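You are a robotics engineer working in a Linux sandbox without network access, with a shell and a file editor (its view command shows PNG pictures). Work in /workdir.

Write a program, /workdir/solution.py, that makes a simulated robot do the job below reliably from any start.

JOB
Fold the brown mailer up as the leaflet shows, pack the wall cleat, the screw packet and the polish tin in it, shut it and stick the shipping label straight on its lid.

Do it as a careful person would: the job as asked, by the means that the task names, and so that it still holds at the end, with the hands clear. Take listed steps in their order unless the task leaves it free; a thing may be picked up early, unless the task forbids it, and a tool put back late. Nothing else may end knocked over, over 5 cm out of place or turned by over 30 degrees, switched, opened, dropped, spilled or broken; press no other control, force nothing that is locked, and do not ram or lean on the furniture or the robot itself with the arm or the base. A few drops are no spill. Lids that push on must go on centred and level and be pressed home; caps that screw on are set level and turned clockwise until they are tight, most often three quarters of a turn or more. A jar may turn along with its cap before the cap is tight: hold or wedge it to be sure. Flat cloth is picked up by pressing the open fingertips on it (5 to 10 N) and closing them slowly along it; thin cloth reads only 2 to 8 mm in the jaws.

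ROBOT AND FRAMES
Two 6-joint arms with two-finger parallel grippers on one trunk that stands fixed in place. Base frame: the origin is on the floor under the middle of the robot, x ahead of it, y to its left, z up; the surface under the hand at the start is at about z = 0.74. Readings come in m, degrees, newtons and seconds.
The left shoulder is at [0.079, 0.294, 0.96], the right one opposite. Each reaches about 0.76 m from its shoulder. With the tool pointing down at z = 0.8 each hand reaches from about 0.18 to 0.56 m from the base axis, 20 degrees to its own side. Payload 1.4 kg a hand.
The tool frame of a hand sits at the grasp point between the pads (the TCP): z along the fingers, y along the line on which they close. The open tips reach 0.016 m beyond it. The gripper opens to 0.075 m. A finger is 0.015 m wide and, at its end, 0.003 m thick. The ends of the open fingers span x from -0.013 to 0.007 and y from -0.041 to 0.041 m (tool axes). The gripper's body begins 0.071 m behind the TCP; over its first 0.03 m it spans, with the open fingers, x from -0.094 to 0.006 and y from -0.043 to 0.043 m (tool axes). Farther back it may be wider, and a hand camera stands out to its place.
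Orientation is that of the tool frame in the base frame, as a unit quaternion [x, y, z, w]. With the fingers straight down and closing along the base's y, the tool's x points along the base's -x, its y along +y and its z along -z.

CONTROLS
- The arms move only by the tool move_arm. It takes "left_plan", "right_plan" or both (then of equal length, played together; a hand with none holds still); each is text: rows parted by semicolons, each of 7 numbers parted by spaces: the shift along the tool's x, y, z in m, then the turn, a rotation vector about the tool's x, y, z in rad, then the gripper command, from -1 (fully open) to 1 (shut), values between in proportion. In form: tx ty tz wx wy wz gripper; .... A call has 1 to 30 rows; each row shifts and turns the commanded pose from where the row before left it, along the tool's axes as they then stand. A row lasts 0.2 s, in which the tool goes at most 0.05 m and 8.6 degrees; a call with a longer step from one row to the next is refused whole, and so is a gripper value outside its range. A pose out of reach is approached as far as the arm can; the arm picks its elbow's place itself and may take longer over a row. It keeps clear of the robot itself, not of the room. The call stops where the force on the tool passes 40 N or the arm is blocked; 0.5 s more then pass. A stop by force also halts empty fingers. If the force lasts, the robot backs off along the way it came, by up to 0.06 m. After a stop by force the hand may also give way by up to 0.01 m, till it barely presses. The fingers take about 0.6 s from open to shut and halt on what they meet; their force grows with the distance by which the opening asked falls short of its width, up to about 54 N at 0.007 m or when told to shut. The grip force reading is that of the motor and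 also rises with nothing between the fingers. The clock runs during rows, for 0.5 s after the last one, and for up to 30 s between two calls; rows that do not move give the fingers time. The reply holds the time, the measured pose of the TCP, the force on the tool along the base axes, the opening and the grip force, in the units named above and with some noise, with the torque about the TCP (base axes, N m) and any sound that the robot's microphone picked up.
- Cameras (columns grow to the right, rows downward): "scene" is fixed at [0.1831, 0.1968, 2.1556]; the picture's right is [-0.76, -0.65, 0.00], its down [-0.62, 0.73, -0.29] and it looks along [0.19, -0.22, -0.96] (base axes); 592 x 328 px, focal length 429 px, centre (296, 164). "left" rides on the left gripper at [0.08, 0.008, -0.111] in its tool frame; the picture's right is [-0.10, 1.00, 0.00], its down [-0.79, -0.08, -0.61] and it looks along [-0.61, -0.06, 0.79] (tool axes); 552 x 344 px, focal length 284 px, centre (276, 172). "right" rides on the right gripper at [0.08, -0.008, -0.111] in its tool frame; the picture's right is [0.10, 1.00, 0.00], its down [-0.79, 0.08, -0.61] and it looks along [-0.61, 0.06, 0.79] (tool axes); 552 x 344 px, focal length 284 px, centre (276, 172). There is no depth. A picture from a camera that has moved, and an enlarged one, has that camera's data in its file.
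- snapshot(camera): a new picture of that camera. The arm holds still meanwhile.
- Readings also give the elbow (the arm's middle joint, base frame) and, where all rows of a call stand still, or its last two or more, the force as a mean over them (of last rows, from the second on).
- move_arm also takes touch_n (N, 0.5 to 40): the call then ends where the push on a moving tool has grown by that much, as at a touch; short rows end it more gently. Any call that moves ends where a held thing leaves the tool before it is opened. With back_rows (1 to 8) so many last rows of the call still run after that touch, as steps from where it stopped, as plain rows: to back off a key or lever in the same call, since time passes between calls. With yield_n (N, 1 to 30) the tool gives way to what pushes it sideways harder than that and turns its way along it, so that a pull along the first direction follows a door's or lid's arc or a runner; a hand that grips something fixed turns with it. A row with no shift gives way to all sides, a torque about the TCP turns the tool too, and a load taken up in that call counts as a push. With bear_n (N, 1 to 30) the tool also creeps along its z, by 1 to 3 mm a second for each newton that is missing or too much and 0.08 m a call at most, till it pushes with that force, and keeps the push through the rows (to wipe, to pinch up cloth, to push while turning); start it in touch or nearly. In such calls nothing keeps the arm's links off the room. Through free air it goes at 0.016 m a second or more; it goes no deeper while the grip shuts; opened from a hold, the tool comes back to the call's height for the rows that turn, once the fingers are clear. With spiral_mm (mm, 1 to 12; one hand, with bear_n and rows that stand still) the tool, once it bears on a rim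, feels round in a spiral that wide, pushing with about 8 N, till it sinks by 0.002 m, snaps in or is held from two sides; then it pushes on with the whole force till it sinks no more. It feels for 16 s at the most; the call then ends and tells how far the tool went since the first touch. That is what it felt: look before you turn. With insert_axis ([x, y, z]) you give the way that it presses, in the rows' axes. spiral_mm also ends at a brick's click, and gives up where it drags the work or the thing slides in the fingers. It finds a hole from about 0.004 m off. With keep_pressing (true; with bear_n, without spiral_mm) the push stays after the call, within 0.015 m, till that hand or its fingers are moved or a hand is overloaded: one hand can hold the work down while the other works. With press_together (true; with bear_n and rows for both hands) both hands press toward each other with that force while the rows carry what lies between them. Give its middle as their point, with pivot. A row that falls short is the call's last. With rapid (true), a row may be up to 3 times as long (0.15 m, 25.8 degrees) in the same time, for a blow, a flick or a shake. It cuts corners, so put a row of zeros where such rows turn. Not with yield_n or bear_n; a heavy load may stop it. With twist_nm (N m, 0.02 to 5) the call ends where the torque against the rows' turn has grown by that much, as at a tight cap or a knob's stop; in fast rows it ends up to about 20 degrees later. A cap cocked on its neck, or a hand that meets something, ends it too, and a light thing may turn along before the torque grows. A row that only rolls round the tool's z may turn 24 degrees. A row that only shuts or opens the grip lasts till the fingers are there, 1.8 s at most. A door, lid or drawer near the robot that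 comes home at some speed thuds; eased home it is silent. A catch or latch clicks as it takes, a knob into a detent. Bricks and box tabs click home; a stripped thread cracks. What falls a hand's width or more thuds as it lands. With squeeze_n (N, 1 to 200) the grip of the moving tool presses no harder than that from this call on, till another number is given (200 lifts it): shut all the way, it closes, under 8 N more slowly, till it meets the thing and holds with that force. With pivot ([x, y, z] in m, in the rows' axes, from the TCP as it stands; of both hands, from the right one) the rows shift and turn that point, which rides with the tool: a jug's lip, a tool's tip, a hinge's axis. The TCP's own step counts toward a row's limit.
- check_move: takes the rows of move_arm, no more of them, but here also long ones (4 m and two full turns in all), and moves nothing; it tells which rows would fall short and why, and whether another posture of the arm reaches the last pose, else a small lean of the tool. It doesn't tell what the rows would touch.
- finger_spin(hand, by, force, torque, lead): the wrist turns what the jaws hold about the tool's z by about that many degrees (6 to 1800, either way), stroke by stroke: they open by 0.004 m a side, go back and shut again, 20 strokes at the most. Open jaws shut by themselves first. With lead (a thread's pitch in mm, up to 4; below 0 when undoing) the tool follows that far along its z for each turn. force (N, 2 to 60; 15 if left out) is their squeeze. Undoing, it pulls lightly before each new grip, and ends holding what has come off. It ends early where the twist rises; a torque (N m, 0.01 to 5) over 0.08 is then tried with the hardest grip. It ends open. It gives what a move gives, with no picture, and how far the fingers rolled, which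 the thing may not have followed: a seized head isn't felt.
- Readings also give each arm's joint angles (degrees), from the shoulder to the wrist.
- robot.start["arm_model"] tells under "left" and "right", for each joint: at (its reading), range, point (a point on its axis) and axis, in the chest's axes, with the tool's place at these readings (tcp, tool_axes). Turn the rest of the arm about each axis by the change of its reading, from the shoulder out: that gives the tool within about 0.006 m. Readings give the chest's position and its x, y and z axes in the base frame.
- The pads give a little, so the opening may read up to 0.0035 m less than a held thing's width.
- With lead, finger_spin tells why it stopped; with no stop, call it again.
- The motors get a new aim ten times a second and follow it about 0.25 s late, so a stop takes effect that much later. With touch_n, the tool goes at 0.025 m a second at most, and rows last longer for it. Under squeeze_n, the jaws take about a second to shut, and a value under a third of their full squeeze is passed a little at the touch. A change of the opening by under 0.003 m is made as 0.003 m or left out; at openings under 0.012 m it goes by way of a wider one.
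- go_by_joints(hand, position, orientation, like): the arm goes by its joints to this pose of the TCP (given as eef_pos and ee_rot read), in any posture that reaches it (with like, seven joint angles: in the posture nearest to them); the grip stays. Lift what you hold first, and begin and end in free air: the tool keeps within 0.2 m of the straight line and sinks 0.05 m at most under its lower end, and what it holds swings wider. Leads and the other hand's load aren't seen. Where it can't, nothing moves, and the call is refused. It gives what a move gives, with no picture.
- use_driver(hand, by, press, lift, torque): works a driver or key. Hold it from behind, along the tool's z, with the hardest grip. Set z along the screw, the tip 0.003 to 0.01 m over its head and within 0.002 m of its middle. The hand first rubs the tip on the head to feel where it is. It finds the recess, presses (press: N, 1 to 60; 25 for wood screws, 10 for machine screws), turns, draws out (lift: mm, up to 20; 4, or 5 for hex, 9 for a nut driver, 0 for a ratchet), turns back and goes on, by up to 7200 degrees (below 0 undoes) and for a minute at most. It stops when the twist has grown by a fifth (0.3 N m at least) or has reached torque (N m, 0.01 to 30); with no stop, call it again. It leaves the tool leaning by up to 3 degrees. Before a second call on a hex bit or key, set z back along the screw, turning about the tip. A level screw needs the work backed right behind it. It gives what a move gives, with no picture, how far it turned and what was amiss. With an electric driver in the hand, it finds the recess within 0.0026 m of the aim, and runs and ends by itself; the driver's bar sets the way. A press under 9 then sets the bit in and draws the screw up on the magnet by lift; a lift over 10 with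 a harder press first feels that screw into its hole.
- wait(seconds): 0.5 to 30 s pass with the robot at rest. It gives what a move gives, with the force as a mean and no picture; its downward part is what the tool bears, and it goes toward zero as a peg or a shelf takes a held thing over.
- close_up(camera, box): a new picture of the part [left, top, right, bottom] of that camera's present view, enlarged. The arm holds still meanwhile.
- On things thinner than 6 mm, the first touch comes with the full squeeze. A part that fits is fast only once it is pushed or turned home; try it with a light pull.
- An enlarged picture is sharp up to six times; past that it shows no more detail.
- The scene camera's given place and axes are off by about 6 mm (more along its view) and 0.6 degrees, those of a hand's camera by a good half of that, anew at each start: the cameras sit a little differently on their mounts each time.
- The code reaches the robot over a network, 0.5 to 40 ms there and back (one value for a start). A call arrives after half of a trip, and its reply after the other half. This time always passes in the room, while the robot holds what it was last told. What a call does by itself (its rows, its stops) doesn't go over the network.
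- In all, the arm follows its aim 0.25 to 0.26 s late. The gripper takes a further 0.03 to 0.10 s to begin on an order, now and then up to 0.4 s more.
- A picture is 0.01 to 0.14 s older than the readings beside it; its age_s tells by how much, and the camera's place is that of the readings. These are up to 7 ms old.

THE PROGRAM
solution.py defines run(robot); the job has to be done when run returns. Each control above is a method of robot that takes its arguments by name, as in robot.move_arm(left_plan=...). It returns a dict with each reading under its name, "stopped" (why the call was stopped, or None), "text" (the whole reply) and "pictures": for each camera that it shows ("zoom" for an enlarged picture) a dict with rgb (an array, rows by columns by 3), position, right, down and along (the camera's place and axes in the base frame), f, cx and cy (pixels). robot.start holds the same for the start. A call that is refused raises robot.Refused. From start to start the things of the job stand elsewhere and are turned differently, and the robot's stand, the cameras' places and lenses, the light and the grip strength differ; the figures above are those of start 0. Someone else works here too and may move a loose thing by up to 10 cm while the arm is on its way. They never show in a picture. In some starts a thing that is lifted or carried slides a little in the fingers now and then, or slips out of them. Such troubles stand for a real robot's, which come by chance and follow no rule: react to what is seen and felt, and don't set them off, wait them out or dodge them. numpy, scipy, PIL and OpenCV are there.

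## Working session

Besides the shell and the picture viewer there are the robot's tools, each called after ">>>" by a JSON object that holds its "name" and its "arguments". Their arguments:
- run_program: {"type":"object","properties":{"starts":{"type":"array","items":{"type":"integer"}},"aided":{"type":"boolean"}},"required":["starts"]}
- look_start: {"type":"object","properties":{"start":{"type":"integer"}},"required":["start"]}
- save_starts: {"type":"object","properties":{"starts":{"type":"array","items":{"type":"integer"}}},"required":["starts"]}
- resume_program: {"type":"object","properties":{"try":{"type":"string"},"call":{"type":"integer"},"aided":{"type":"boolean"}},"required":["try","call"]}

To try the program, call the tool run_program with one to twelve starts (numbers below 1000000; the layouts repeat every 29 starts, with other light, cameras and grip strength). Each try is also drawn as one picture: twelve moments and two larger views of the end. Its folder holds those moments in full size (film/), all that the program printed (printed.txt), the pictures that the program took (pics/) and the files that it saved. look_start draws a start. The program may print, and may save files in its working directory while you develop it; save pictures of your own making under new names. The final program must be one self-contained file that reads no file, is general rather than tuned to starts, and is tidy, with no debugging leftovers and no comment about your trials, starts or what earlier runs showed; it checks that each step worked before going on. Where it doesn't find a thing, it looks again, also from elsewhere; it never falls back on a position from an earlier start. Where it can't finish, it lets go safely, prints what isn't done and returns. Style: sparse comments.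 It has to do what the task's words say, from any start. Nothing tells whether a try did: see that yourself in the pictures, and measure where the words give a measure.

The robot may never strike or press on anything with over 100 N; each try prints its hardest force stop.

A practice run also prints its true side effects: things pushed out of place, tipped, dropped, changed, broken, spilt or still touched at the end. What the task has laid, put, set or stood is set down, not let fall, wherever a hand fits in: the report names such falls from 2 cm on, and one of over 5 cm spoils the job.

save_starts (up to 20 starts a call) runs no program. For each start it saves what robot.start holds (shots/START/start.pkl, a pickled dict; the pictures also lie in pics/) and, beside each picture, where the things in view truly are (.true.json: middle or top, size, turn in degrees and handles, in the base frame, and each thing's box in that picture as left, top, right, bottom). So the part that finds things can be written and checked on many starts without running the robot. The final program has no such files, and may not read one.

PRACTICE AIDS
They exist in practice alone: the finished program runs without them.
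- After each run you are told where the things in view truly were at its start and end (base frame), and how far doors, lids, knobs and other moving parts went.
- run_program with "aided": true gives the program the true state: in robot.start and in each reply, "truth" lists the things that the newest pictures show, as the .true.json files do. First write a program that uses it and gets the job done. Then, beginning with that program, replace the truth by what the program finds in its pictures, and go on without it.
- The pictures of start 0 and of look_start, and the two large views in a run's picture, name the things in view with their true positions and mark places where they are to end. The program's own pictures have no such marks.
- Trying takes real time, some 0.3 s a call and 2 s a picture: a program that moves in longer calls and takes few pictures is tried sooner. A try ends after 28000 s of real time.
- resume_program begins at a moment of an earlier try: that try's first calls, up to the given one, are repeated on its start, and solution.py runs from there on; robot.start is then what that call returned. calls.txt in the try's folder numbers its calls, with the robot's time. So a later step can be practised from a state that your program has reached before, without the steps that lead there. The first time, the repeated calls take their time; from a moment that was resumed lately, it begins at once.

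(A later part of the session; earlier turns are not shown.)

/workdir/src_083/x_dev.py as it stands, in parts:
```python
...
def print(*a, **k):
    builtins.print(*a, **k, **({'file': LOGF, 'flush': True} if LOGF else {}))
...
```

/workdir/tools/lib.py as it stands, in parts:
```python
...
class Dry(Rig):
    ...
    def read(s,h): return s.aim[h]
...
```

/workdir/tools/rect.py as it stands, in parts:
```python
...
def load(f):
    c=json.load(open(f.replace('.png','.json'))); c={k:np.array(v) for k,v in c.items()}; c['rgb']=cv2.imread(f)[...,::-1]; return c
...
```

```bash
cd /workdir && for d in runs/083_start*; do echo "== $d $(grep -h FAILED $d/printed.txt | cut -c1-100)"; sed -n '/CK 3/,/CK 4/p' $d/log.txt | grep -E 'held|  90 |150|shut|STOP|Look|front=' | tail -n +2| cut -c1-130 | head -14; done 2>&1 | head -150
```

```text
== runs/083_start0 FAILED fold_front 231 Trouble('the left front ear does not stay folded')
[189] seen [375.8  -0.4] -86.8 0.70 front=67 | (375 2 -87 0) Lbe=89 Lfe=-5 Rbe=90 Rfe=-5
[192]   held r [ 54.2 -56.9   2.3] [ 0.8 -0.8 18.2] w0.0 
[195]   90 l [114.7 -50.7  38.7] [-2.7  3.8  1.9] w51.7 
[196]   150 l [ 76.1 -59.4  36.5] [-2.6  3.8  1.6] w19.8 
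[197]   shut l [ 75.1 -64.5  35.1] [ 3.  -1.2  0.3] w6.8 
[203] seen [377.3  -1.2] -87.8 0.65 Lfe=3 front=70 | (377 1 -88 0) Lbe=89 Lfe=90 Rbe=90 Rfe=-5
[206]   held r [ 54.8 -57.3   2.4] [ 2.7 -0.1 18.4] w0.0 
[209]   90 l [112.3 -48.6  39.5] [-2.5  2.7  0.9] w52.1 
[210]   150 l [ 76.3 -60.5  36.9] [-2.8  2.8  1.7] w17.9 
[211]   shut l [ 75.3 -64.7  35.4] [ 2.6 -1.2 -0.1] w7.2 
[217] seen [378.3  -1.8] -88.6 0.67 Lfe=4 front=68 | (378 0 -89 0) Lbe=89 Lfe=95 Rbe=90 Rfe=-5
[220]   held r [ 53.5 -55.4   2.3] [ 0.7 -1.5 17.4] w0.0 
[223]   90 l [112.8 -48.   39.3] [-2.5  2.2  1.2] w52.4 
[224]   150 l [ 76.9 -59.8  36.3] [0.  2.  0.7] w19.8 
== runs/083_start1 FAILED label 557 Trouble('the label does not lie straight on the lid')
[177] seen [381.7  -5.3] -84.5 0.65 front=84 | (381 -6 -84 0) Lbe=89 Lfe=-6 Rfe=-6
[180]   held r [ 53.1 -57.2   1.2] [ 3. -0. 20.] w0.0 
[183]   90 l [114.1 -49.5  42.8] [-3.   3.7  1.9] w51.9 
[184]   150 l [ 76.5 -59.   40.1] [-3.1  4.4  1.9] w19.9 
[185]   shut l [ 75.  -63.4  39.5] [ 2.4 -0.4  3.1] w6.8 
[191] seen [383.4  -6.3] -85.6 0.65 Lfe=93 front=85 | (383 -7 -85 0) Lbe=89 Lfe=90 Rfe=-6
[194]   held l [ 52.8 -53.4   1.8] [ 2.4 -0.8 15.1] w0.0 
[196]   behind r [ 150.6 -101.2   38.9] [0.3 0.6 3.5] w19.9 
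[197]   90 r [116.4 -53.   40.5] [-3.2 -4.   1.3] w51.9 
[198]   150 r [ 72.  -58.2  40.8] [ 1.1 -1.6  6.2] w19.6 
[199]   shut r [ 69.8 -65.3  39.7] [ 1.5 -0.2  4.1] w7.6 
[205] seen [383.6  -5.9] -85.3 0.65 Rfe=92 front=85 | (384 -7 -85 0) Lbe=89 Lfe=90 Rfe=91
== runs/083_start14 FAILED fold_front 298 Trouble('the front wall does not stay folded')
[221] seen [369.9   2.8] -89.3 0.82 front=-1 | (370 4 -89 0) Lbe=90
[224]   held l [38.1 36.7 -0.4] [ 0.1  0.3 24.4] w0.0 
[240] seen [370.3   2.6] -89.0 0.81 front=-2 | (370 3 -89 0) Lbe=90
[243]   held l [38.5 36.4 -0.6] [-0.3  0.9 24.6] w0.0 
[259] seen [370.3   2.4] -88.9 0.81 front=-2 | (370 3 -89 0) Lbe=90
[274]   held l [38.9 35.2 -0.7] [ 1.7 -0.2 24.3] w0.0 
Looking again, as a pose was out of reach
[298] seen [391.2  -1.5] -90.9 0.73 front=-3 | (391 -1 -91 0) Rbe=91
== runs/083_start17 FAILED fold_front 247 Trouble('the mailer does not look as it should')
[198] seen [ 377.7 -123. ] -86.5 0.63 front=84 | (377 -123 -86 0) back=44 front=86 Rbe=91 Rfe=-11
[201]   held r [ 52.3 -54.5   2. ] [ 2.4  0.1 18.1] w0.0 
[204]   90 l [113.3 -54.5  40.2] [-3.3  5.7  1.4] w51.7 
[205]   150 l [ 75.1 -61.3  38.3] [-1.6  5.2  2.3] w20.0 
[206]   shut l [ 73.9 -65.8  36.8] [ 1.4 -0.3  0.7] w6.9 
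[212] seen [ 378.2 -123.5] -87.0 0.63 Lfe=92 front=82 | (378 -123 -87 0) back=44 front=84 Lfe=90 Rbe=91 Rfe=-11
[215]   held l [ 51.9 -59.2   1.2] [-0.2  2.3 18.2] w0.0 
[217]   behind r [ 150.8 -100.5   38.4] [-0.4 -0.8  1.6] w20.0 
[218]   90 r [118.3 -52.1  40.3] [-2.6 -2.5  1.8] w52.0 
[219]   150 r [ 75.2 -59.7  38.1] [ 1.5 -1.  -2.3] w18.4 
[220]   shut r [ 74.6 -64.6  37.8] [ 3.4 -0.1  0. ] w7.4 
Looking again, as a pose was out of reach
[232] seen [327.2   6.8] -120.3 0.44 Rfe=-1 front=86 | (318 12 -120 25) Lfe=74 Rbe=91 Rfe=92
[236]   held l [ 48.8 -61.7  -2.6] [ 0.7 -0.1 18.2] w0.0 
== runs/083_start2 FAILED label 475 Trouble('the label does not lie straight on the lid')
[153]   held l [39.5 38.8 -0.2] [ 1.8 -0.6 21.9] w0.0 
[165] seen [376.4  -1.2] -85.5 0.72 front=83 | (376 -1 -85 0) Lbe=90
[168]   held r [ 53.6 -56.8   1.4] [ 0.1 -2.4 19.6] w0.0 
[171]   90 l [115.5 -49.6  40.6] [-3.4  3.2  1.3] w51.8 
[172]   150 l [ 73.4 -58.3  41.4] [-1.9  4.2  6.7] w19.8 
[173]   shut l [ 72.4 -64.3  38.9] [-0.1  0.5  2.9] w7.4 
[179] seen [376.9  -1.5] -85.9 0.72 Lfe=92 front=83 | (376 -2 -86 0) Lbe=89 Lfe=90
[182]   held l [ 53.8 -53.7   0.8] [ 1.9  0.5 17.1] w0.0 
[185]   90 r [115.  -48.9  39.3] [-4.  -2.9  1.8] w51.8 
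[186]   150 r [ 74.2 -59.5  37.5] [ 0.2 -2.8  3.3] w20.1 
[187]   shut r [ 73.  -63.8  35.5] [ 0.3 -0.8  0.1] w7.1 
[193] seen [377.3  -1.1] -85.3 0.71 Rfe=92 front=83 | (377 -1 -85 0) Lbe=89 Lfe=90 Rfe=90
== runs/083_start20 FAILED fold_front 296 Trouble('the front wall does not stay folded')
[186] seen [375.7  -1.1] -88.3 0.88 front=-2 | (375 -2 -88 0) Lbe=89
[189]   held l [39.6 39.1 -0.9] [ 2.7 -1.4 22.2] w0.0 
[205] seen [377.   -1.6] -87.6 0.87 front=-1 | (377 -2 -87 0) Lbe=89
[220]   held l [39.2 37.8 -0.2] [ 3.  -1.9 22.1] w0.0 
[242] seen [370.7  -1.3] -88.0 0.85 front=-1 | (370 -2 -88 0) Lbe=89
[274]   held l [38.9 39.8 -0.1] [ 3.2 -0.7 21.8] w0.0 
[296] seen [385.1  -1.9] -87.5 0.71 front=-2 | (385 -2 -87 0) Lbe=89
== runs/083_start23 FAILED fold_front 308 Trouble('the front wall does not stay folded')
[207] seen [378.4   1. ] -89.2 0.77 front=-1 | (378 1 -89 0) Lbe=90
[210]   held l [38.2 34.6  0.5] [ 0.5  0.7 24.6] w0.0 
[228] seen [378.5   0.8] -89.1 0.77 front=-2 | (378 1 -89 0) Lbe=90
[244]   held l [37.8 34.4  0.9] [ 1.3  0.1 24.7] w0.0 
[264] seen [369.2  -0.5] -89.6 0.76 front=-2 | (369 0 -90 0) Lbe=90
[280]   held l [37.1 34.9  0.2] [ 1.8 -0.5 24.4] w0.0 
Looking again, as a pose was out of reach
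[308] seen [382.   -0.2] -88.9 0.75 front=-4 | (382 0 -89 0) Lbe=90
== runs/083_start28 FAILED shut 367 Trouble('stopped in row 4 (left hand): the force on the tool passed its limit at 43 
[162] seen [371.6  18.9] -85.7 0.67 front=85 | (370 18 -85 0) Lbe=89 Lfe=-8 Rfe=-8
[166]   held r [ 53.8 -58.7   0.8] [-0.2 -3.5 17.6] w0.0 
[169]   90 l [114.6 -51.5  42.3] [-1.3  4.2  0.7] w51.8 
[170]   150 l [ 75.9 -60.9  39.8] [-2.   4.2  1.8] w20.1 
[171]   shut l [ 74.5 -64.6  38.9] [ 2.2 -0.9  0.1] w6.8 
[177] seen [372.4  18.6] -86.3 0.63 Lfe=92 front=85 | (371 18 -86 0) Lbe=89 Lfe=90 Rfe=-8
[181]   held l [ 51.3 -56.3   2. ] [ 2.5 -0.6 19.4] w0.0 
[184]   90 r [115.  -51.5  39.6] [-1.5 -2.   2.3] w51.8 
[185]   150 r [ 75.8 -60.3  36.9] [-3.  -3.9  0.8] w20.1 
[186]   shut r [ 73.8 -64.7  35.3] [ 3.2  1.  -0.1] w6.8 
[192] seen [373.1  19.4] -85.7 0.65 Rfe=92 front=86 | (372 19 -85 0) Lbe=89 Lfe=90 Rfe=91
== runs/083_start3 
[344] seen [378.7 -23.1] -85.5 0.56 front=85 | (377 -20 -86 0) Lfe=-9 Rbe=91 Rfe=-9
[347]   held r [ 51.4 -53.6   2.5] [ 2.1  0.2 16.7] w0.0 
[350]   90 l [142.1 -63.8  39. ] [-8.4 13.  21.5] w50.9 
[351]   150 l [114.7 -49.7  39.6] [-0.6 19.2 21.3] w19.6 
[352]   shut l [115.7 -58.6  39.1] [ 1.4 14.6 22.6] w0.0 
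Looking again, as the left hand has not got the front ear flat on its wall
[359] seen [379.3 -27.4] -85.8 0.50 Lfe=0 front=85 | (378 -25 -86 0) Lfe=48 Rbe=91 Rfe=-9
[362]   held r [ 50.7 -53.6   2.5] [ 3.1  0.5 16.3] w0.0 
[365]   90 l [112.6 -45.8  39.9] [-2.4  3.4  0.8] w52.2 
[366]   150 l [ 80.7 -56.4  35.9] [-0.1  2.6  1.4] w19.9 
[367]   shut l [ 78.3 -62.8  34.9] [ 3.4 -0.9  0.1] w6.3 
[373] seen [382. -29.] -87.5 0.46 Lfe=92 front=86 | (380 -26 -87 0) Lfe=91 Rbe=91 Rfe=-9
[376]   held l [ 53.5 -53.6  -0.3] [-0.5  2.  17.3] w0.0 
[379]   90 r [114.6 -48.5  41.5] [-0.9 -3.3  2.9] w51.9 
== runs/083_start4 FAILED fold_back 213 Trouble('the back does not stay folded')
== runs/083_start6 FAILED fold_sides 311 Trouble('the tabs of the left wall do not click home')
[256] seen [387.1 -19. ] -85.0 0.60 front=83 | (385 -17 -85 0) Lbe=89 Rbe=91
[259]   held r [ 53.6 -55.8   2. ] [ 2.4  0.7 15.1] w0.0 
[262]   90 l [115.  -50.3  41.8] [-4.2  2.3  1.1] w51.7 
[263]   150 l [ 77.8 -59.4  39. ] [-3.2  5.4  0.8] w19.9 
[264]   shut l [ 75.1 -64.7  37.8] [ 3.1 -1.   0.2] w6.8 
[270] seen [388.4 -19.9] -86.1 0.62 Lfe=93 front=84 | (387 -18 -86 0) Lbe=89 Lfe=91 Rbe=91
[274]   held l [ 53.2 -53.6   0.7] [ 3.2 -0.2 18.9] w0.0 
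[277]   90 r [117.9 -50.5  41.1] [-2.7 -2.9  2.6] w51.9 
[278]   150 r [ 77.5 -61.1  38.6] [ 2.3 -1.2  1.6] w20.1 
[279]   shut r [ 76.5 -65.6  37.4] [3.5 0.4 0.1] w6.5 
[285] seen [389.4 -19.3] -85.8 0.57 Rfe=97 front=84 | (388 -18 -85 0) Lbe=89 Lfe=91 Rbe=91 Rfe=91
== runs/083_start9 FAILED label 416 Trouble('the label does not come off its feeder')
[150]   down r [  31.  -112.2    1.6] [-1.1 -1.   3. ] w60.2 
[159] seen [375.3   1.3] -86.2 0.66 front=86 | (373 2 -86 0) Lbe=89 Lfe=-12 Rfe=-12
[163]   held r [ 55.9 -55.    2. ] [-0.4 -3.6 17.6] w0.0 
[166]   90 l [138.8 -61.   38.9] [-7.  11.  15.9] w51.3 
[167]   150 l [ 77.4 -60.3  36.8] [-2.   3.6  2.2] w19.0 
[168]   shut l [ 75.9 -65.3  35.7] [ 0.9  0.3 -0.1] w6.8 
[174] seen [375.7   0.7] -86.7 0.69 Lfe=92 front=87 | (373 1 -87 0) Lbe=89 Lfe=90 Rfe=-12
[177]   held l [ 55.6 -56.7   0.5] [ 2.2  1.4 19.9] w0.0 
[180]   90 r [117.  -47.5  39.1] [-2.5 -3.2  0.9] w52.0 
[181]   150 r [ 78.2 -59.   37.9] [ 0.3 -1.6  0.9] w20.1 
[182]   shut r [ 76.9 -64.4  36. ] [3.4 0.1 0. ] w6.5 
[188] seen [376.7   1.5] -85.8 0.65 Rfe=92 front=87 | (375 2 -86 0) Lbe=89 Lfe=90 Rfe=90
```

```bash
cd /workdir && for s in 14 23 25 20; do echo "== $s"; sed -n '/CK 3/,$p' runs/086_start$s/log.txt | grep -E 'beyond|edge|lifted|front=|Look|held l' | cut -c1-120 | head -42; done
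```

```text
== 14
[222]   held l [40.5 34.6  0.5] [ 0.3  2.2 25.5] w0.0 
Looking again, as a pose was out of reach
[233] seen [366.2   3.8] -89.7 0.81 front=-2 | (366 5 -90 0) Lbe=90
[248]   held l [41.2 34.9 -0. ] [ 1.5  2.4 24.7] w0.0 
[252] beyond -3.5 2.5 [-17.   -4.2  16.5]
[254] beyond -2.2 -5.5 [-14.8  -4.8  10. ]
[255]   edge r [ 14.1 -65.2  39.7] [ 0.2  0.2 -2.9] w59.7 
[256]   lifted r [ 23.2 -56.6  70. ] [-1.2 -1.3 -1. ] w35.7 
[262] seen [380.8  -3.4] -86.0 0.74 front=-1 | (380 -3 -86 0) Lbe=90
[277]   held l [41.1 34.9 -0. ] [ 0.9  2.  25.4] w0.0 
[281] beyond -3.5 4.1 [-12.9   0.4  14.9]
[283] beyond -2.2 -4.4 [-11.9  -3.9   8.8]
[284]   edge r [ 16.3 -72.1  37.6] [ 0.4  0.9 -2.8] w59.4 
[285]   lifted r [ 23.7 -55.8  71.5] [-2.4 -3.4  0.3] w35.4 
[291] seen [371.4  -1.1] -87.6 0.72 front=-1 | (371 0 -88 0) Lbe=90
[309]   held l [40.  35.9  0.5] [ 0.9  2.7 24.7] w0.0 
Looking again, as a pose was out of reach
[321] seen [360.1   1.7] -88.5 0.67 front=-2 | (360 3 -89 0) Lbe=71
[347]   held l [39.6 36.4  0.1] [ 0.2  3.  25.6] w0.0 
[351] beyond -3.5 -6.1 [-14.6  -0.5  11.2]
[352]   edge r [ 14.5 -60.9  40.4] [-0.3  1.5 -3.3] w60.0 
[353]   lifted r [ 23.1 -57.8  70.7] [-3.1 -1.9 -0.5] w36.0 
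[359] seen [391.3  -2.3] -87.3 0.62 front=-3 | (391 -1 -87 0) Lbe=72
== 23
[234]   held l [38.  37.5  2.3] [ 0.8  2.9 25.1] w0.0 
[238] beyond -3.5 5.1 [-14.2  -2.7  23.1]
[240] beyond -2.2 4.9 [-13.6  -2.6  18.7]
[242] beyond -0.90 4.8 [-12.9  -2.   15.3]
[244] beyond 0.40 -2.5 [-10.2  -2.9   9.6]
[245]   edge r [ 18.2 -79.3  34.2] [-0.3  0.1 -3.1] w60.0 
[246]   lifted r [ 20.9 -57.4  68.2] [-2.5 -2.1 -0.9] w36.0 
[252] seen [369.3   0.7] -88.6 0.77 front=-2 | (369 1 -89 0) Lbe=89
[256]   held l [39.2 36.   2.6] [ 1.   2.  24.9] w0.0 
[260] beyond -3.5 5.3 [-17.4  -2.2  24.4]
[262] beyond -2.2 5.3 [-17.3  -3.6  19. ]
[264] beyond -0.90 -4.1 [-13.9  -2.2  13.3]
[265]   edge r [ 13.8 -67.1  38.1] [ 0.  -0.8 -3.1] w60.0 
[266]   lifted r [ 19.4 -56.8  68.7] [-2.7 -1.8 -1.4] w36.0 
[272] seen [372.2  -0.6] -87.5 0.76 front=-3 | (372 -1 -88 0) Lbe=89
[288]   held l [39.2 35.   1.5] [ 0.6  3.3 24.3] w0.0 
[292] beyond -3.5 3.5 [-15.7  -2.9  22.2]
[294] beyond -2.2 3.6 [-14.2  -2.4  18.1]
[296] beyond -0.90 -2.6 [-14.4  -3.7  14.8]
[297]   edge r [ 13.7 -73.8  36.1] [ 0.   1.5 -2.9] w60.0 
[298]   lifted r [ 18.  -56.7  69.6] [-1.3 -2.  -0.5] w36.0 
[304] seen [371.8  -0.2] -87.5 0.75 front=-4 | (372 0 -88 0) Lbe=89
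[320]   held l [38.4 36.   2.4] [-0.9  3.  24.1] w0.0 
[325] beyond -3.5 -3.9 [-15.9  -3.3  15.9]
[326]   edge r [ 10.5 -64.   39. ] [-0.7  1.  -3.6] w60.0 
[327]   lifted r [ 17.7 -53.1  72. ] [-1.9 -1.4 -0.7] w36.0 
[334] seen [367.6  -1.3] -86.4 0.74 front=-5 | (367 -1 -86 0) Lbe=89
[373]   held l [39.7 35.2  1.7] [ 1.1  2.5 25.3] w0.0 
[377] beyond -3.5 -4.2 [-17.6  -3.4  17.1]
[378]   edge r [ 10.7 -57.4  40.3] [-0.1  0.1 -2.6] w60.3 
[379]   lifted r [ 21.7 -56.3  69. ] [-2.1 -2.  -1.2] w36.3 
[385] seen [399.9  -5.3] -86.6 0.78 front=-4 | (399 -5 -87 0) Lbe=89
== 25
[174]   held l [37.7 38.6 -0.1] [ 1.4  1.9 23.5] w0.0 
[178] beyond -3.5 4.8 [-12.9  -1.7  19.1]
[180] beyond -2.2 -3.0 [-10.1  -1.8  10.2]
[181]   edge r [ 18.9 -79.7  30.6] [ 0.9  1.9 -2.1] w60.1 
[182]   lifted r [ 23.5 -55.9  67.6] [-2.  -2.1  0. ] w36.2 
[188] seen [372.6   0.3] -88.9 0.88 front=1 | (371 0 -89 0) Lbe=90
[191]   held l [38.5 36.8  0.5] [-0.8  2.4 23.6] w0.0 
[195] beyond -3.5 4.2 [-17.7  -2.4  21.5]
[197] beyond -2.2 4.0 [-17.1  -1.8  19.5]
[199] beyond -0.90 -5.1 [-14.8  -2.6   9.8]
[200]   edge r [ 16.4 -67.6  36.2] [-0.1  0.7 -2.8] w60.1 
[201]   lifted r [ 24.  -57.4  66.6] [-2.7 -1.   0.1] w36.2 
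[207] seen [375.9  -1.1] -87.2 0.86 front=2 | (374 -1 -87 0) Lbe=90
[225]   held l [39.8 36.5 -0.1] [ 1.3  1.6 23.9] w0.0 
[229] beyond -3.5 5.4 [-14.3   0.3  25.3]
[231] beyond -2.2 5.6 [-15.9  -2.9  23.8]
[233] beyond -0.90 5.2 [-15.5  -3.   17.3]
[235] beyond 0.40 -3.1 [-11.1  -2.7   8.7]
[236]   edge r [ 19.1 -74.2  33. ] [ 0.6  0.  -2.3] w59.8 
[237]   lifted r [ 23.9 -56.5  64.9] [-2.  -1.8 -0.2] w35.8 
[243] seen [371.3  -0.6] -87.8 0.74 front=1 | (370 -1 -88 0) Lbe=89
[261]   held l [38.1 37.5  0.3] [ 0.7  1.8 23. ] w0.0 
[266] beyond -3.5 0.15 [-18.2  -3.3  19.9]
[267]   edge r [ 24.4 -96.   20.8] [-8.3 -2.5 -4.5] w60.7 
[268]   lifted r [ 17.  -53.1  68.2] [-2.1 -2.  -1.1] w36.0 
[275] seen [366.8  -1.5] -86.9 0.72 front=-0 | (365 -2 -87 0) Lbe=89
[304]   held l [38.8 37.6 -0.1] [ 0.6  1.5 23.7] w0.0 
[308] beyond -3.5 -6.5 [-15.2  -5.1   6. ]
[309]   edge r [ 14.1 -59.5  39.7] [-0.2  0.5 -2.6] w60.0 
[310]   lifted r [ 21.9 -56.   69.8] [-2.5 -2.  -1.3] w36.0 
[316] seen [389.5  -2.3] -86.7 0.68 front=2 | (388 -2 -87 0) Lbe=89
== 20
[192]   held l [41.2 33.1  0. ] [ 1.2  2.1 24.1] w0.0 
[196] beyond -3.5 6.5 [-14.6  -1.5  27.3]
[198] beyond -2.2 6.6 [-14.5  -2.5  21.7]
[200] beyond -0.90 6.3 [-14.3  -2.5  16. ]
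[202] beyond 0.40 -2.2 [-10.2  -2.2   7.4]
[203]   edge r [  26.  -101.3   23.9] [-5.   0.6 -6.3] w60.8 
[204]   lifted r [ 33.7 -81.7  59.5] [-8.5 -1.8  0.4] w36.4 
[210] seen [385.2  -0.3] -86.0 0.72 front=83 | (385 -1 -86 0) Lbe=90 Lfe=-10 Rfe=-10
Looking again, as the left hand has not got the front ear flat on its wall
Looking again, as the left hand has not got the front ear flat on its wall
Looking again, as the left hand has not got the front ear flat on its wall
Looking again, as the left hand has not got the front ear flat on its wall
```

```bash
cd /workdir && sed -n '/CK 1/,$p' runs/086_start4/log.txt | cut -c1-170 | head -70; cat tools/reach.py
```

```text
CK 1 46 t 53.5
[49]    cleat 0.74 [232.1 336.6] 92 | [231. 339. 748.] 93.0
[49]   packet 0.89 [438.3 224.6] 111 | [437. 225. 748.] 112.0
[49]   sh tin 0.90 [389.5 345.8] 43 | [393. 343. 748.] -48.0
[52]    cleat 0 False | [231. 339. 748.] 93.0
[55]    cleat 0.75 [230.4 335.8] 92 | [231. 339. 748.] 93.0
[58]    cleat 0.89 [239.8 343.2] 93 | [231. 339. 748.] 93.0
[59] seen [293.2 -34.2] -84.3 0.86 | (292 -35 -84 0) 
[59] stage wall cleat [ 40. -20.   0.]
[65] shove 3 3 [-0.5  0.8 -2. ] [-0.6 -0.1  8.9] 15 [ 1.  -0.2 -3. ]
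[66]   end [18.3 -0.3 -0.6] [-3.6 -1.   1.4] [279.8 323.2] 92.6
[71]    cleat 0.74 [256.1 319.4] 89 | [254. 322. 748.] 90.0
[71]   packet 0.88 [438.5 224.7] 111 | [437. 225. 748.] 112.0
[71]   sh tin 0.90 [389.6 348.5] 89 | [393. 343. 748.] -48.0
[74]    cleat 0.66 [289.  322.5] 91 | [254. 322. 748.] 90.0
[77]    cleat 0.74 [256.5 319.5] 90 | [254. 322. 748.] 90.0
[80]    cleat 0.95 [250.7 325.7] 89 | [254. 322. 748.] 90.0
[81] seen [293.1 -34.2] -84.3 0.85 | (292 -35 -84 0) 
[81] stage wall cleat [ 40. -40.   0.]
[86] shove 3 3 [-1.2  0.3 -1.7] [-1.4 -0.4  6.1] 15 [ 0.6 -0.3 -1.8]
[87]   end [ 13.7 -11.6   0.3] [-2.7  0.9  1.6] [290.7 285.7] 89.4
[92]    cleat 0.84 [295.7 307.4] 89 | [276. 303. 748.] 89.0
[92]   packet 0.88 [438.3 224.5] 112 | [437. 225. 748.] 112.0
[92]   sh tin 0.91 [389.8 348.2] 90 | [393. 343. 748.] -48.0
[93] seen [293.2 -34.2] -84.3 0.85 | (292 -35 -84 0) 
[93] stage wall cleat [500. 357.]
[95]    cleat 0.93 [274.8 304.6] 89 | [276. 303. 748.] 89.0
Looking again, as the wall cleat is no longer where it was
[101]    cleat 0.84 [294.4 307.1] 90 | [276. 303. 748.] 89.0
[101]   packet 0.89 [438.7 224.8] 111 | [437. 225. 748.] 112.0
[101]   sh tin 0.90 [389.6 347.8] 92 | [393. 343. 748.] -48.0
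[102] seen [293.2 -34.2] -84.3 0.85 | (292 -35 -84 0) 
[102] stage wall cleat [500. 357.]
[104]    cleat 0.95 [273.7 304.6] 89 | [276. 303. 748.] 89.0
Looking again, as the wall cleat is no longer where it was
[110]    cleat 0.83 [296.5 307.5] 89 | [276. 303. 748.] 89.0
[110]   packet 0.88 [438.3 224.5] 112 | [437. 225. 748.] 112.0
[110]   sh tin 0.90 [389.8 348.6] 86 | [393. 343. 748.] -48.0
[111] seen [293.2 -34.2] -84.3 0.85 | (292 -35 -84 0) 
[111] stage wall cleat [500. 357.]
[113]    cleat 0.93 [276.2 304.5] 89 | [276. 303. 748.] 89.0
Looking again, as the wall cleat is no longer where it was
[119]    cleat 0.84 [294.4 307.7] 89 | [276. 303. 748.] 89.0
[119]   packet 0.88 [438.7 224.7] 112 | [437. 225. 748.] 112.0
[119]   sh tin 0.90 [389.6 348.4] 90 | [393. 343. 748.] -48.0
[120] seen [293.2 -34.2] -84.3 0.85 | (292 -35 -84 0) 
[120] stage screw packet [470. 357.]
[122]   packet 0.96 [435.2 225.3] 112 | [437. 225. 748.] 112.0
[128] low [-0.1 -1.1 -3.3] [-3.7  0.2  7.9]
[129] held 47.5
[133] set [-0.1  0.6  3.4] [-2.4  0.4  1.5]
[138]    cleat 0.82 [297.9 305.2] 89 | [276. 303. 748.] 89.0
[138]   packet 0.91 [466.9 358. ] 90 | [472. 356. 748.] 91.0
[138]   sh tin 0.91 [389.4 345.7] 88 | [393. 343. 748.] -48.0
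[139] seen [293.2 -34.2] -84.3 0.85 | (292 -35 -84 0) 
[139] stage wall cleat [530. 257.]
[141]    cleat 0.93 [276.1 304.1] 89 | [276. 303. 748.] 89.0
Looking again, as the wall cleat is no longer where it was
[147]    cleat 0.84 [295.1 306.5] 89 | [276. 303. 748.] 89.0
[147]   packet 0.92 [466.6 359.7] 90 | [472. 356. 748.] 91.0
[147]   sh tin 0.91 [390.2 347.4] 88 | [393. 343. 748.] -48.0
[148] seen [293.2 -34.2] -84.3 0.85 | (292 -35 -84 0) 
[148] stage wall cleat [530. 257.]
[150]    cleat 0.94 [274.5 303.9] 89 | [276. 303. 748.] 89.0
Looking again, as the wall cleat is no longer where it was
[156]    cleat 0.85 [294.  306.8] 89 | [276. 303. 748.] 89.0
[156]   packet 0.91 [466.7 360.2] 90 | [472. 356. 748.] 91.0
[156]   sh tin 0.91 [390.  347.7] 90 | [393. 343. 748.] -48.0
[157] seen [293.2 -34.2] -84.3 0.85 | (292 -35 -84 0) 
[157] stage wall cleat [530. 257.]
exec(open('/workdir/tools/lib.py').read())
expect_layers=lambda *a:None
class Quick(Dry):
    def play(s,tracks,**o):
        s.n+=1
        for k in range(max(map(len,tracks.values()))):
            for h,t in tracks.items():
                s.aim[h]=t[k][0]; r=s.arm[h].room(t[k][0])
                if r<s.worst.get(h,(99,))[0]:
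                    q=np.degrees(s.arm[h].inverse(t[k][0])[0]); lim=np.degrees(s.arm[h].limits); d=np.r_[q-lim[:,0],lim[:,1]-q]; j=int(d.argmin())
                    s.worst[h]=(r,s.n,('-+'[j//6]+str(j%6)) if abs(d[j]-r)<0.01 else 'far')
        s.clicks+=1
D=Quick(); D.clicks=0
def dry(f):
    D.aim={h:parked(h) for h in HANDS}; D.grip=dict.fromkeys(HANDS,-1.0); D.worst={}; D.n=0; f(D)
    return ' '.join('%s%3.0f@%-2d%-3s'%(h[0],*D.worst[h]) for h in HANDS if h in D.worst)
EARS={'left back ear':90,'right back ear':90}
UP=EARS|{'back':45,'front':85}
LIDDED=FORMED|{'left wing':93,'right wing':93}
F=Dry(quiet=True); F.clicks=0
_p=Dry.play
def _play2(s,tracks,**o):
    before=dict(s.worst); _p(s,tracks,**o); s.clicks=getattr(s,'clicks',0)+1
    for k,v in s.worst.items():
        if v!=before.get(k): s.at[k]=s.n
Dry.play=_play2
def full(f,m=None,skip=(),lim=26):
    F.aim={h:parked(h) for h in HANDS}; F.grip=dict.fromkeys(HANDS,-1.0); F.worst={}; F.at={}; F.n=0; F.m=m; F.skip=skip; f(F)
    return ' '.join('%s=%.0f@%d'%(k,v,F.at[k]) for k,v in F.worst.items() if v<(12.5 if 'room' in k else lim))
Flap.beyond=lambda s:-3
```

```bash
cd /workdir && python3 - <<'E'
exec(open('/workdir/tools/lib.py').read())
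LB=pickle.load(open('/tmp/lb.pkl','rb'))
print(' '.join('%d:(%d,%d)'%(n,b['front']*1000,b['back']*1000) for n,(b,st) in sorted(LB.items(),key=lambda kv:kv[1][0]['front'])))
E
sed -n '/^class Stations/,/^def /p' src/f_plan.py; cat src/d_wares.py; sed -n '/^def locate_item/,/^def is_packed/p' src/h_pack.py | head -120
```

```text
19:(160,675) 4:(165,625) 14:(175,675) 23:(180,655) 20:(205,700) 10:(210,710) 18:(210,710) 24:(210,730) 25:(215,735) 9:(245,750) 1:(250,755) 7:(250,765) 15:(255,775) 16:(255,760) 21:(255,750) 27:(255,740) 2:(260,765) 12:(260,740) 26:(260,770) 5:(265,740) 11:(265,755) 13:(265,765) 22:(265,785) 28:(275,795) 3:(300,815) 6:(305,790) 0:(310,820) 17:(315,825) 8:(320,830)
class Stations:
    """Where the mailer lies for each stage of the job."""

    def __init__(self, bench):
        feeder = apply(bench.label, flat(np.vstack([FEEDER, rectangle(LABEL)])))[:, 1].max()
        x = max(0.378, bench.front + 0.05)
        y = min(max(0, feeder + 0.275), bench.left - 0.355)
        self.flat = on_table(min(0.352, bench.back - 0.345), y, -90)
        self.folding = on_table(x, y, -90)
        self.last_wall = on_table(x, max(y + 0.06, feeder + 0.375), -90)
        self.packing = on_table(x - 0.005, max(y - 0.04, feeder + 0.2, -0.11), -70)
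        self.shutting = on_table(0.378, max(0, feeder + 0.28), -90)


def blank_route(bench, start, goal):


ITEMS = {'wall cleat': (44, 130), 'screw packet': (48, 70), 'polish tin': (52, 52)}
THICK = 16 * MM


def item_outline(name):
    """Corners of an item's foot; x runs across its narrow side."""
    a, b = vec(*ITEMS[name]) * MM / 2
    if a == b:
        return np.array([(a * cosd(t), a * sind(t), 0) for t in range(0, 360, 15)])
    return vec((a, b, 0), (-a, b, 0), (-a, -b, 0), (a, -b, 0))


def item_mask(view, name):
    warm, yellow = view.warm, view.yellow
    mask = {'wall cleat': (warm > 0.27) & (yellow > 0.3 * warm) & (yellow < 0.85 * warm),
            'screw packet': yellow < -0.18,
            'polish tin': (warm > 0.35) & (yellow < 0.25 * warm)}[name].astype(np.uint8)
    kernel = np.ones((3, 3), np.uint8)
    return cv2.morphologyEx(cv2.morphologyEx(mask, cv2.MORPH_CLOSE, kernel), cv2.MORPH_OPEN, kernel)


def hull(points):
    return cv2.convexHull(np.float32(points))[:, 0]


def find_item(view, name, bench):
    """The pose of an item that lies flat on the table and how well its shape fits (0 to 1), or None."""
    foot = item_outline(name)
    corners = np.vstack([foot, foot + EZ * THICK])
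    area = cv2.contourArea(np.float32(foot[:, :2]))
    best = (None, 0)
    for contour in cv2.findContours(item_mask(view, name), cv2.RETR_EXTERNAL, cv2.CHAIN_APPROX_NONE)[0]:
        pixels = hull(contour[:, 0] + 0.5)
        if len(pixels) < 4 or view.rays(pixels)[:, 2].max() > -0.1:
            continue
        ground = np.float32(view.on_level(pixels, TABLE + THICK / 2)[:, :2])
        if not 0.6 < cv2.contourArea(ground) / area < 2.2:
            continue
        centre, (w, h), yaw = cv2.minAreaRect(ground)
        rim = np.concatenate([np.linspace(a, b, 1 + int(norm(b - a) / 2), endpoint=False)
                              for a, b in zip(pixels, np.roll(pixels, -1, 0))])

        def placed(x):
            return pose(turn(EZ, x[2]), (x[0] * MM, x[1] * MM, TABLE))

        def misfit(x):
            shape = hull(view.project(apply(placed(x), corners)))
            return [cv2.pointPolygonTest(shape, (float(u), float(v)), True) - 0.5 for u, v in rim]

        x = vec(centre[0] / MM, centre[1] / MM, yaw + 90 * (w > h))
        x += least_squares(lambda d: misfit(x + d - 100), np.full(3, 100.0), diff_step=1e-3, loss='soft_l1').x - 100
        shape = hull(view.project(apply(placed(x), corners)))
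        common = cv2.intersectConvexConvex(shape, pixels)[0]
        overlap = common / (cv2.contourArea(shape) + cv2.contourArea(pixels) - common)
        if overlap > best[1] and bench.holds(placed(x)):
            best = (placed(x), overlap)
    return best
def locate_items(rig, names, mailer):
    """Finds items from above or with the left hand's camera, which moves on while one stays hidden."""
    bench, missing = rig.bench, list(names)
    for aside in (vec(0, 0, 0), vec(-0.01, -0.14, 0.01), vec(0.07, 0.04, 0), vec(-0.06, 0.02, 0)):
        travel(rig, 'left', shifted(parked('left'), aside), mailer, JAW)
        views = [rig.look('left'), rig.look('scene')]
        for name in list(missing):
            place, fit = max((find_item(view, name, bench) for view in views), key=lambda found: found[1])
            dbg_item(rig, name, place, fit)
            if fit > SURE:
                bench.items[name] = place
                missing.remove(name)
        if not missing:
            return
    raise Trouble(f'the {missing[0]} is not to be seen')


def pick(rig, name, T, mailer):
    """Grips an item with the left hand, whose pose T is set right by a last look and returned."""
    arm, width, place = rig.arm['left'], ITEMS[name][0] * MM, rig.bench.items[name]
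    travel(rig, 'left', shifted(T, EZ * 0.07 + T[:3, 0] * 0.025), mailer, JAW)
    seen, fit = find_item(rig.look('left'), name, rig.bench)
    dbg_item(rig, name, seen, fit)
    if fit < SURE or norm(seen[:3, 3] - place[:3, 3]) > 0.015:
        raise Trouble(f'the {name} is no longer where it was')
    twist = 0 if name == 'polish tin' else wrap(heading(seen) - heading(place), 180)
    T = tool(turn(EZ, twist) @ T[:3, :3], seen[:3, 3] + EZ * MM)
    extra = settle(rig, 'left', shifted(T, EZ * 0.022), width + 0.02, 3 * MM)
    for roll in (0, 4, -4):  # a finger that is off the table slides up the cleat's bevel
        bear_down(rig, {'left': about(apply(T, TIP), T[:3, 0], roll) @ T}, {'left': extra}, 3.5)
        dbg_note('low', (apply(rig.where('left'), TIP) - apply(T, TIP)) * 1000, rig.force('left'))
        if apply(rig.where('left'), TIP)[2] > TABLE + 0.008:
            raise Trouble(f'the fingers do not get down round the {name}')
        rig.go('left', (rig.goal('left'), 0), rest=6, squeeze_n=30)
        dbg_note('held', rig.width('left') * 1000)
        if not is_held(rig, name):
            break
        if rig.width('left') > width - 3 * MM:
            rig.laden = True
            return T
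        rig.go('left', (rig.goal('left'), width + 0.02), rest=3)
    raise Trouble(f'the {name} is not firmly in the fingers')


def is_held(rig, name):
    return rig.grip['left'] == 1 and -8 < rig.width('left') / MM - ITEMS[name][0] < 3


def set_down(rig, name, T, mailer):
    travel(rig, 'left', shifted(T, EZ * 0.035), mailer)
    extra = settle(rig, 'left', shifted(T, EZ * 0.012), 0, 3 * MM)
    rig.go('left', shifted(T, extra + EZ * 2 * MM), step=0.005, rest=1)
    dbg_note('set', (apply(rig.where('left'), TIP) - apply(T, TIP)) * 1000, rig.force('left'))
    rig.laden = False
    rig.go('left', (rig.goal('left'), ITEMS[name][0] * MM + 0.016), rest=3, squeeze_n=200)
    rig.go('left', shifted(T, extra + EZ * 0.06), step=0.015)


def carry(rig, name, grasp, mailer, goal=None):
    """Takes an item to a place on the table or, with no place given, into the box; failing that, back."""
    T = pick(rig, name, grasp[0], mailer)
    try:
        rig.go('left', shifted(T, EZ * 0.01), shifted(T, EZ * 0.035), step=0.012)
        if goal is None:
            put_in(rig, mailer, name, grasp[1])
        else:
            set_down(rig, name, tool(leaning(heading(goal) - 90, grasp[1]), goal[:3, 3] + EZ * MM), mailer)
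    except Trouble:
        if is_held(rig, name):
            rig.go('left', shifted(rig.where('left'), EZ * (0.03 if goal is not None else 0.09)), step=0.015)
            set_down(rig, name, T, mailer)
        raise


def rearrange(rig, mailer, name, grasp, goal):
    """Carries an item to a place or, with no grasp, drags it by some shifts."""
    dbg_note('stage', name, goal[:2, 3] * 1000 if grasp else goal[-1] * 1000)
    if grasp:
        carry(rig, name, grasp, mailer, goal)
    else:
        route = [shifted(rig.bench.items[name], shift) for shift in [np.zeros(3)] + goal]
        spots = np.vstack([np.zeros(3), 0.7 * footprint(name, np.eye(4))[::2]]) + EZ * THICK
        shove(rig, route, [{'left': spot} for spot in spots], mailer)


def put_in(rig, mailer, name, lean):
    x, y, yaw, tilt = BERTHS[name]
    level = mailer.place[:3, :3] @ leaning(90 - yaw, lean)
    R = turn(mailer.way(1, 0), tilt) @ level
    width = ITEMS[name][0]

    def raised(z):
        return tool(R, mailer.at(x, y - z * np.tan(np.radians(tilt)), 3 + z + width / 2 * sind(tilt)))

    gate, rim = tool(level, mailer.at(-250, -20, 120)), shifted(raised(105), mailer.way(-70, -10) * MM)
    travel(rig, 'left', gate, mailer)
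    rig.go('left', rim, raised(95), step=0.03, rest=1)
    extra = settle(rig, 'left', raised(28), 0)
    rig.go('left', shifted(raised(2), extra), step=0.007, rest=1)
    dbg_note('down', tipat(rig, mailer, 'left'), rig.force('left'), extra * 1000, rig.width('left') * 1000)
    rig.laden = False
    rig.go('left', (shifted(raised(2), extra), (width + 6 + tilt / 4) * MM), rest=3, squeeze_n=200)
    rig.go('left', shifted(raised(25), extra), step=0.01)
    rig.go('left', raised(95), rim, gate, step=0.03)
    travel(rig, 'left', parked('left'), mailer, JAW)


def share_in_box(view, mailer, name):
    """How much of an item's face the camera sees on the box's floor."""
    step = 2 * MM
    floor = apply(mailer.place, grid((-0.095, -0.062), (0.095, 0.062), step, THICK))
    area = cv2.contourArea(np.float32(item_outline(name)[:, :2]))
    return view.sample(np.float32(item_mask(view, name)), view.project(floor), 0).sum() * step ** 2 / area


def is_packed(rig, mailer, name):
```

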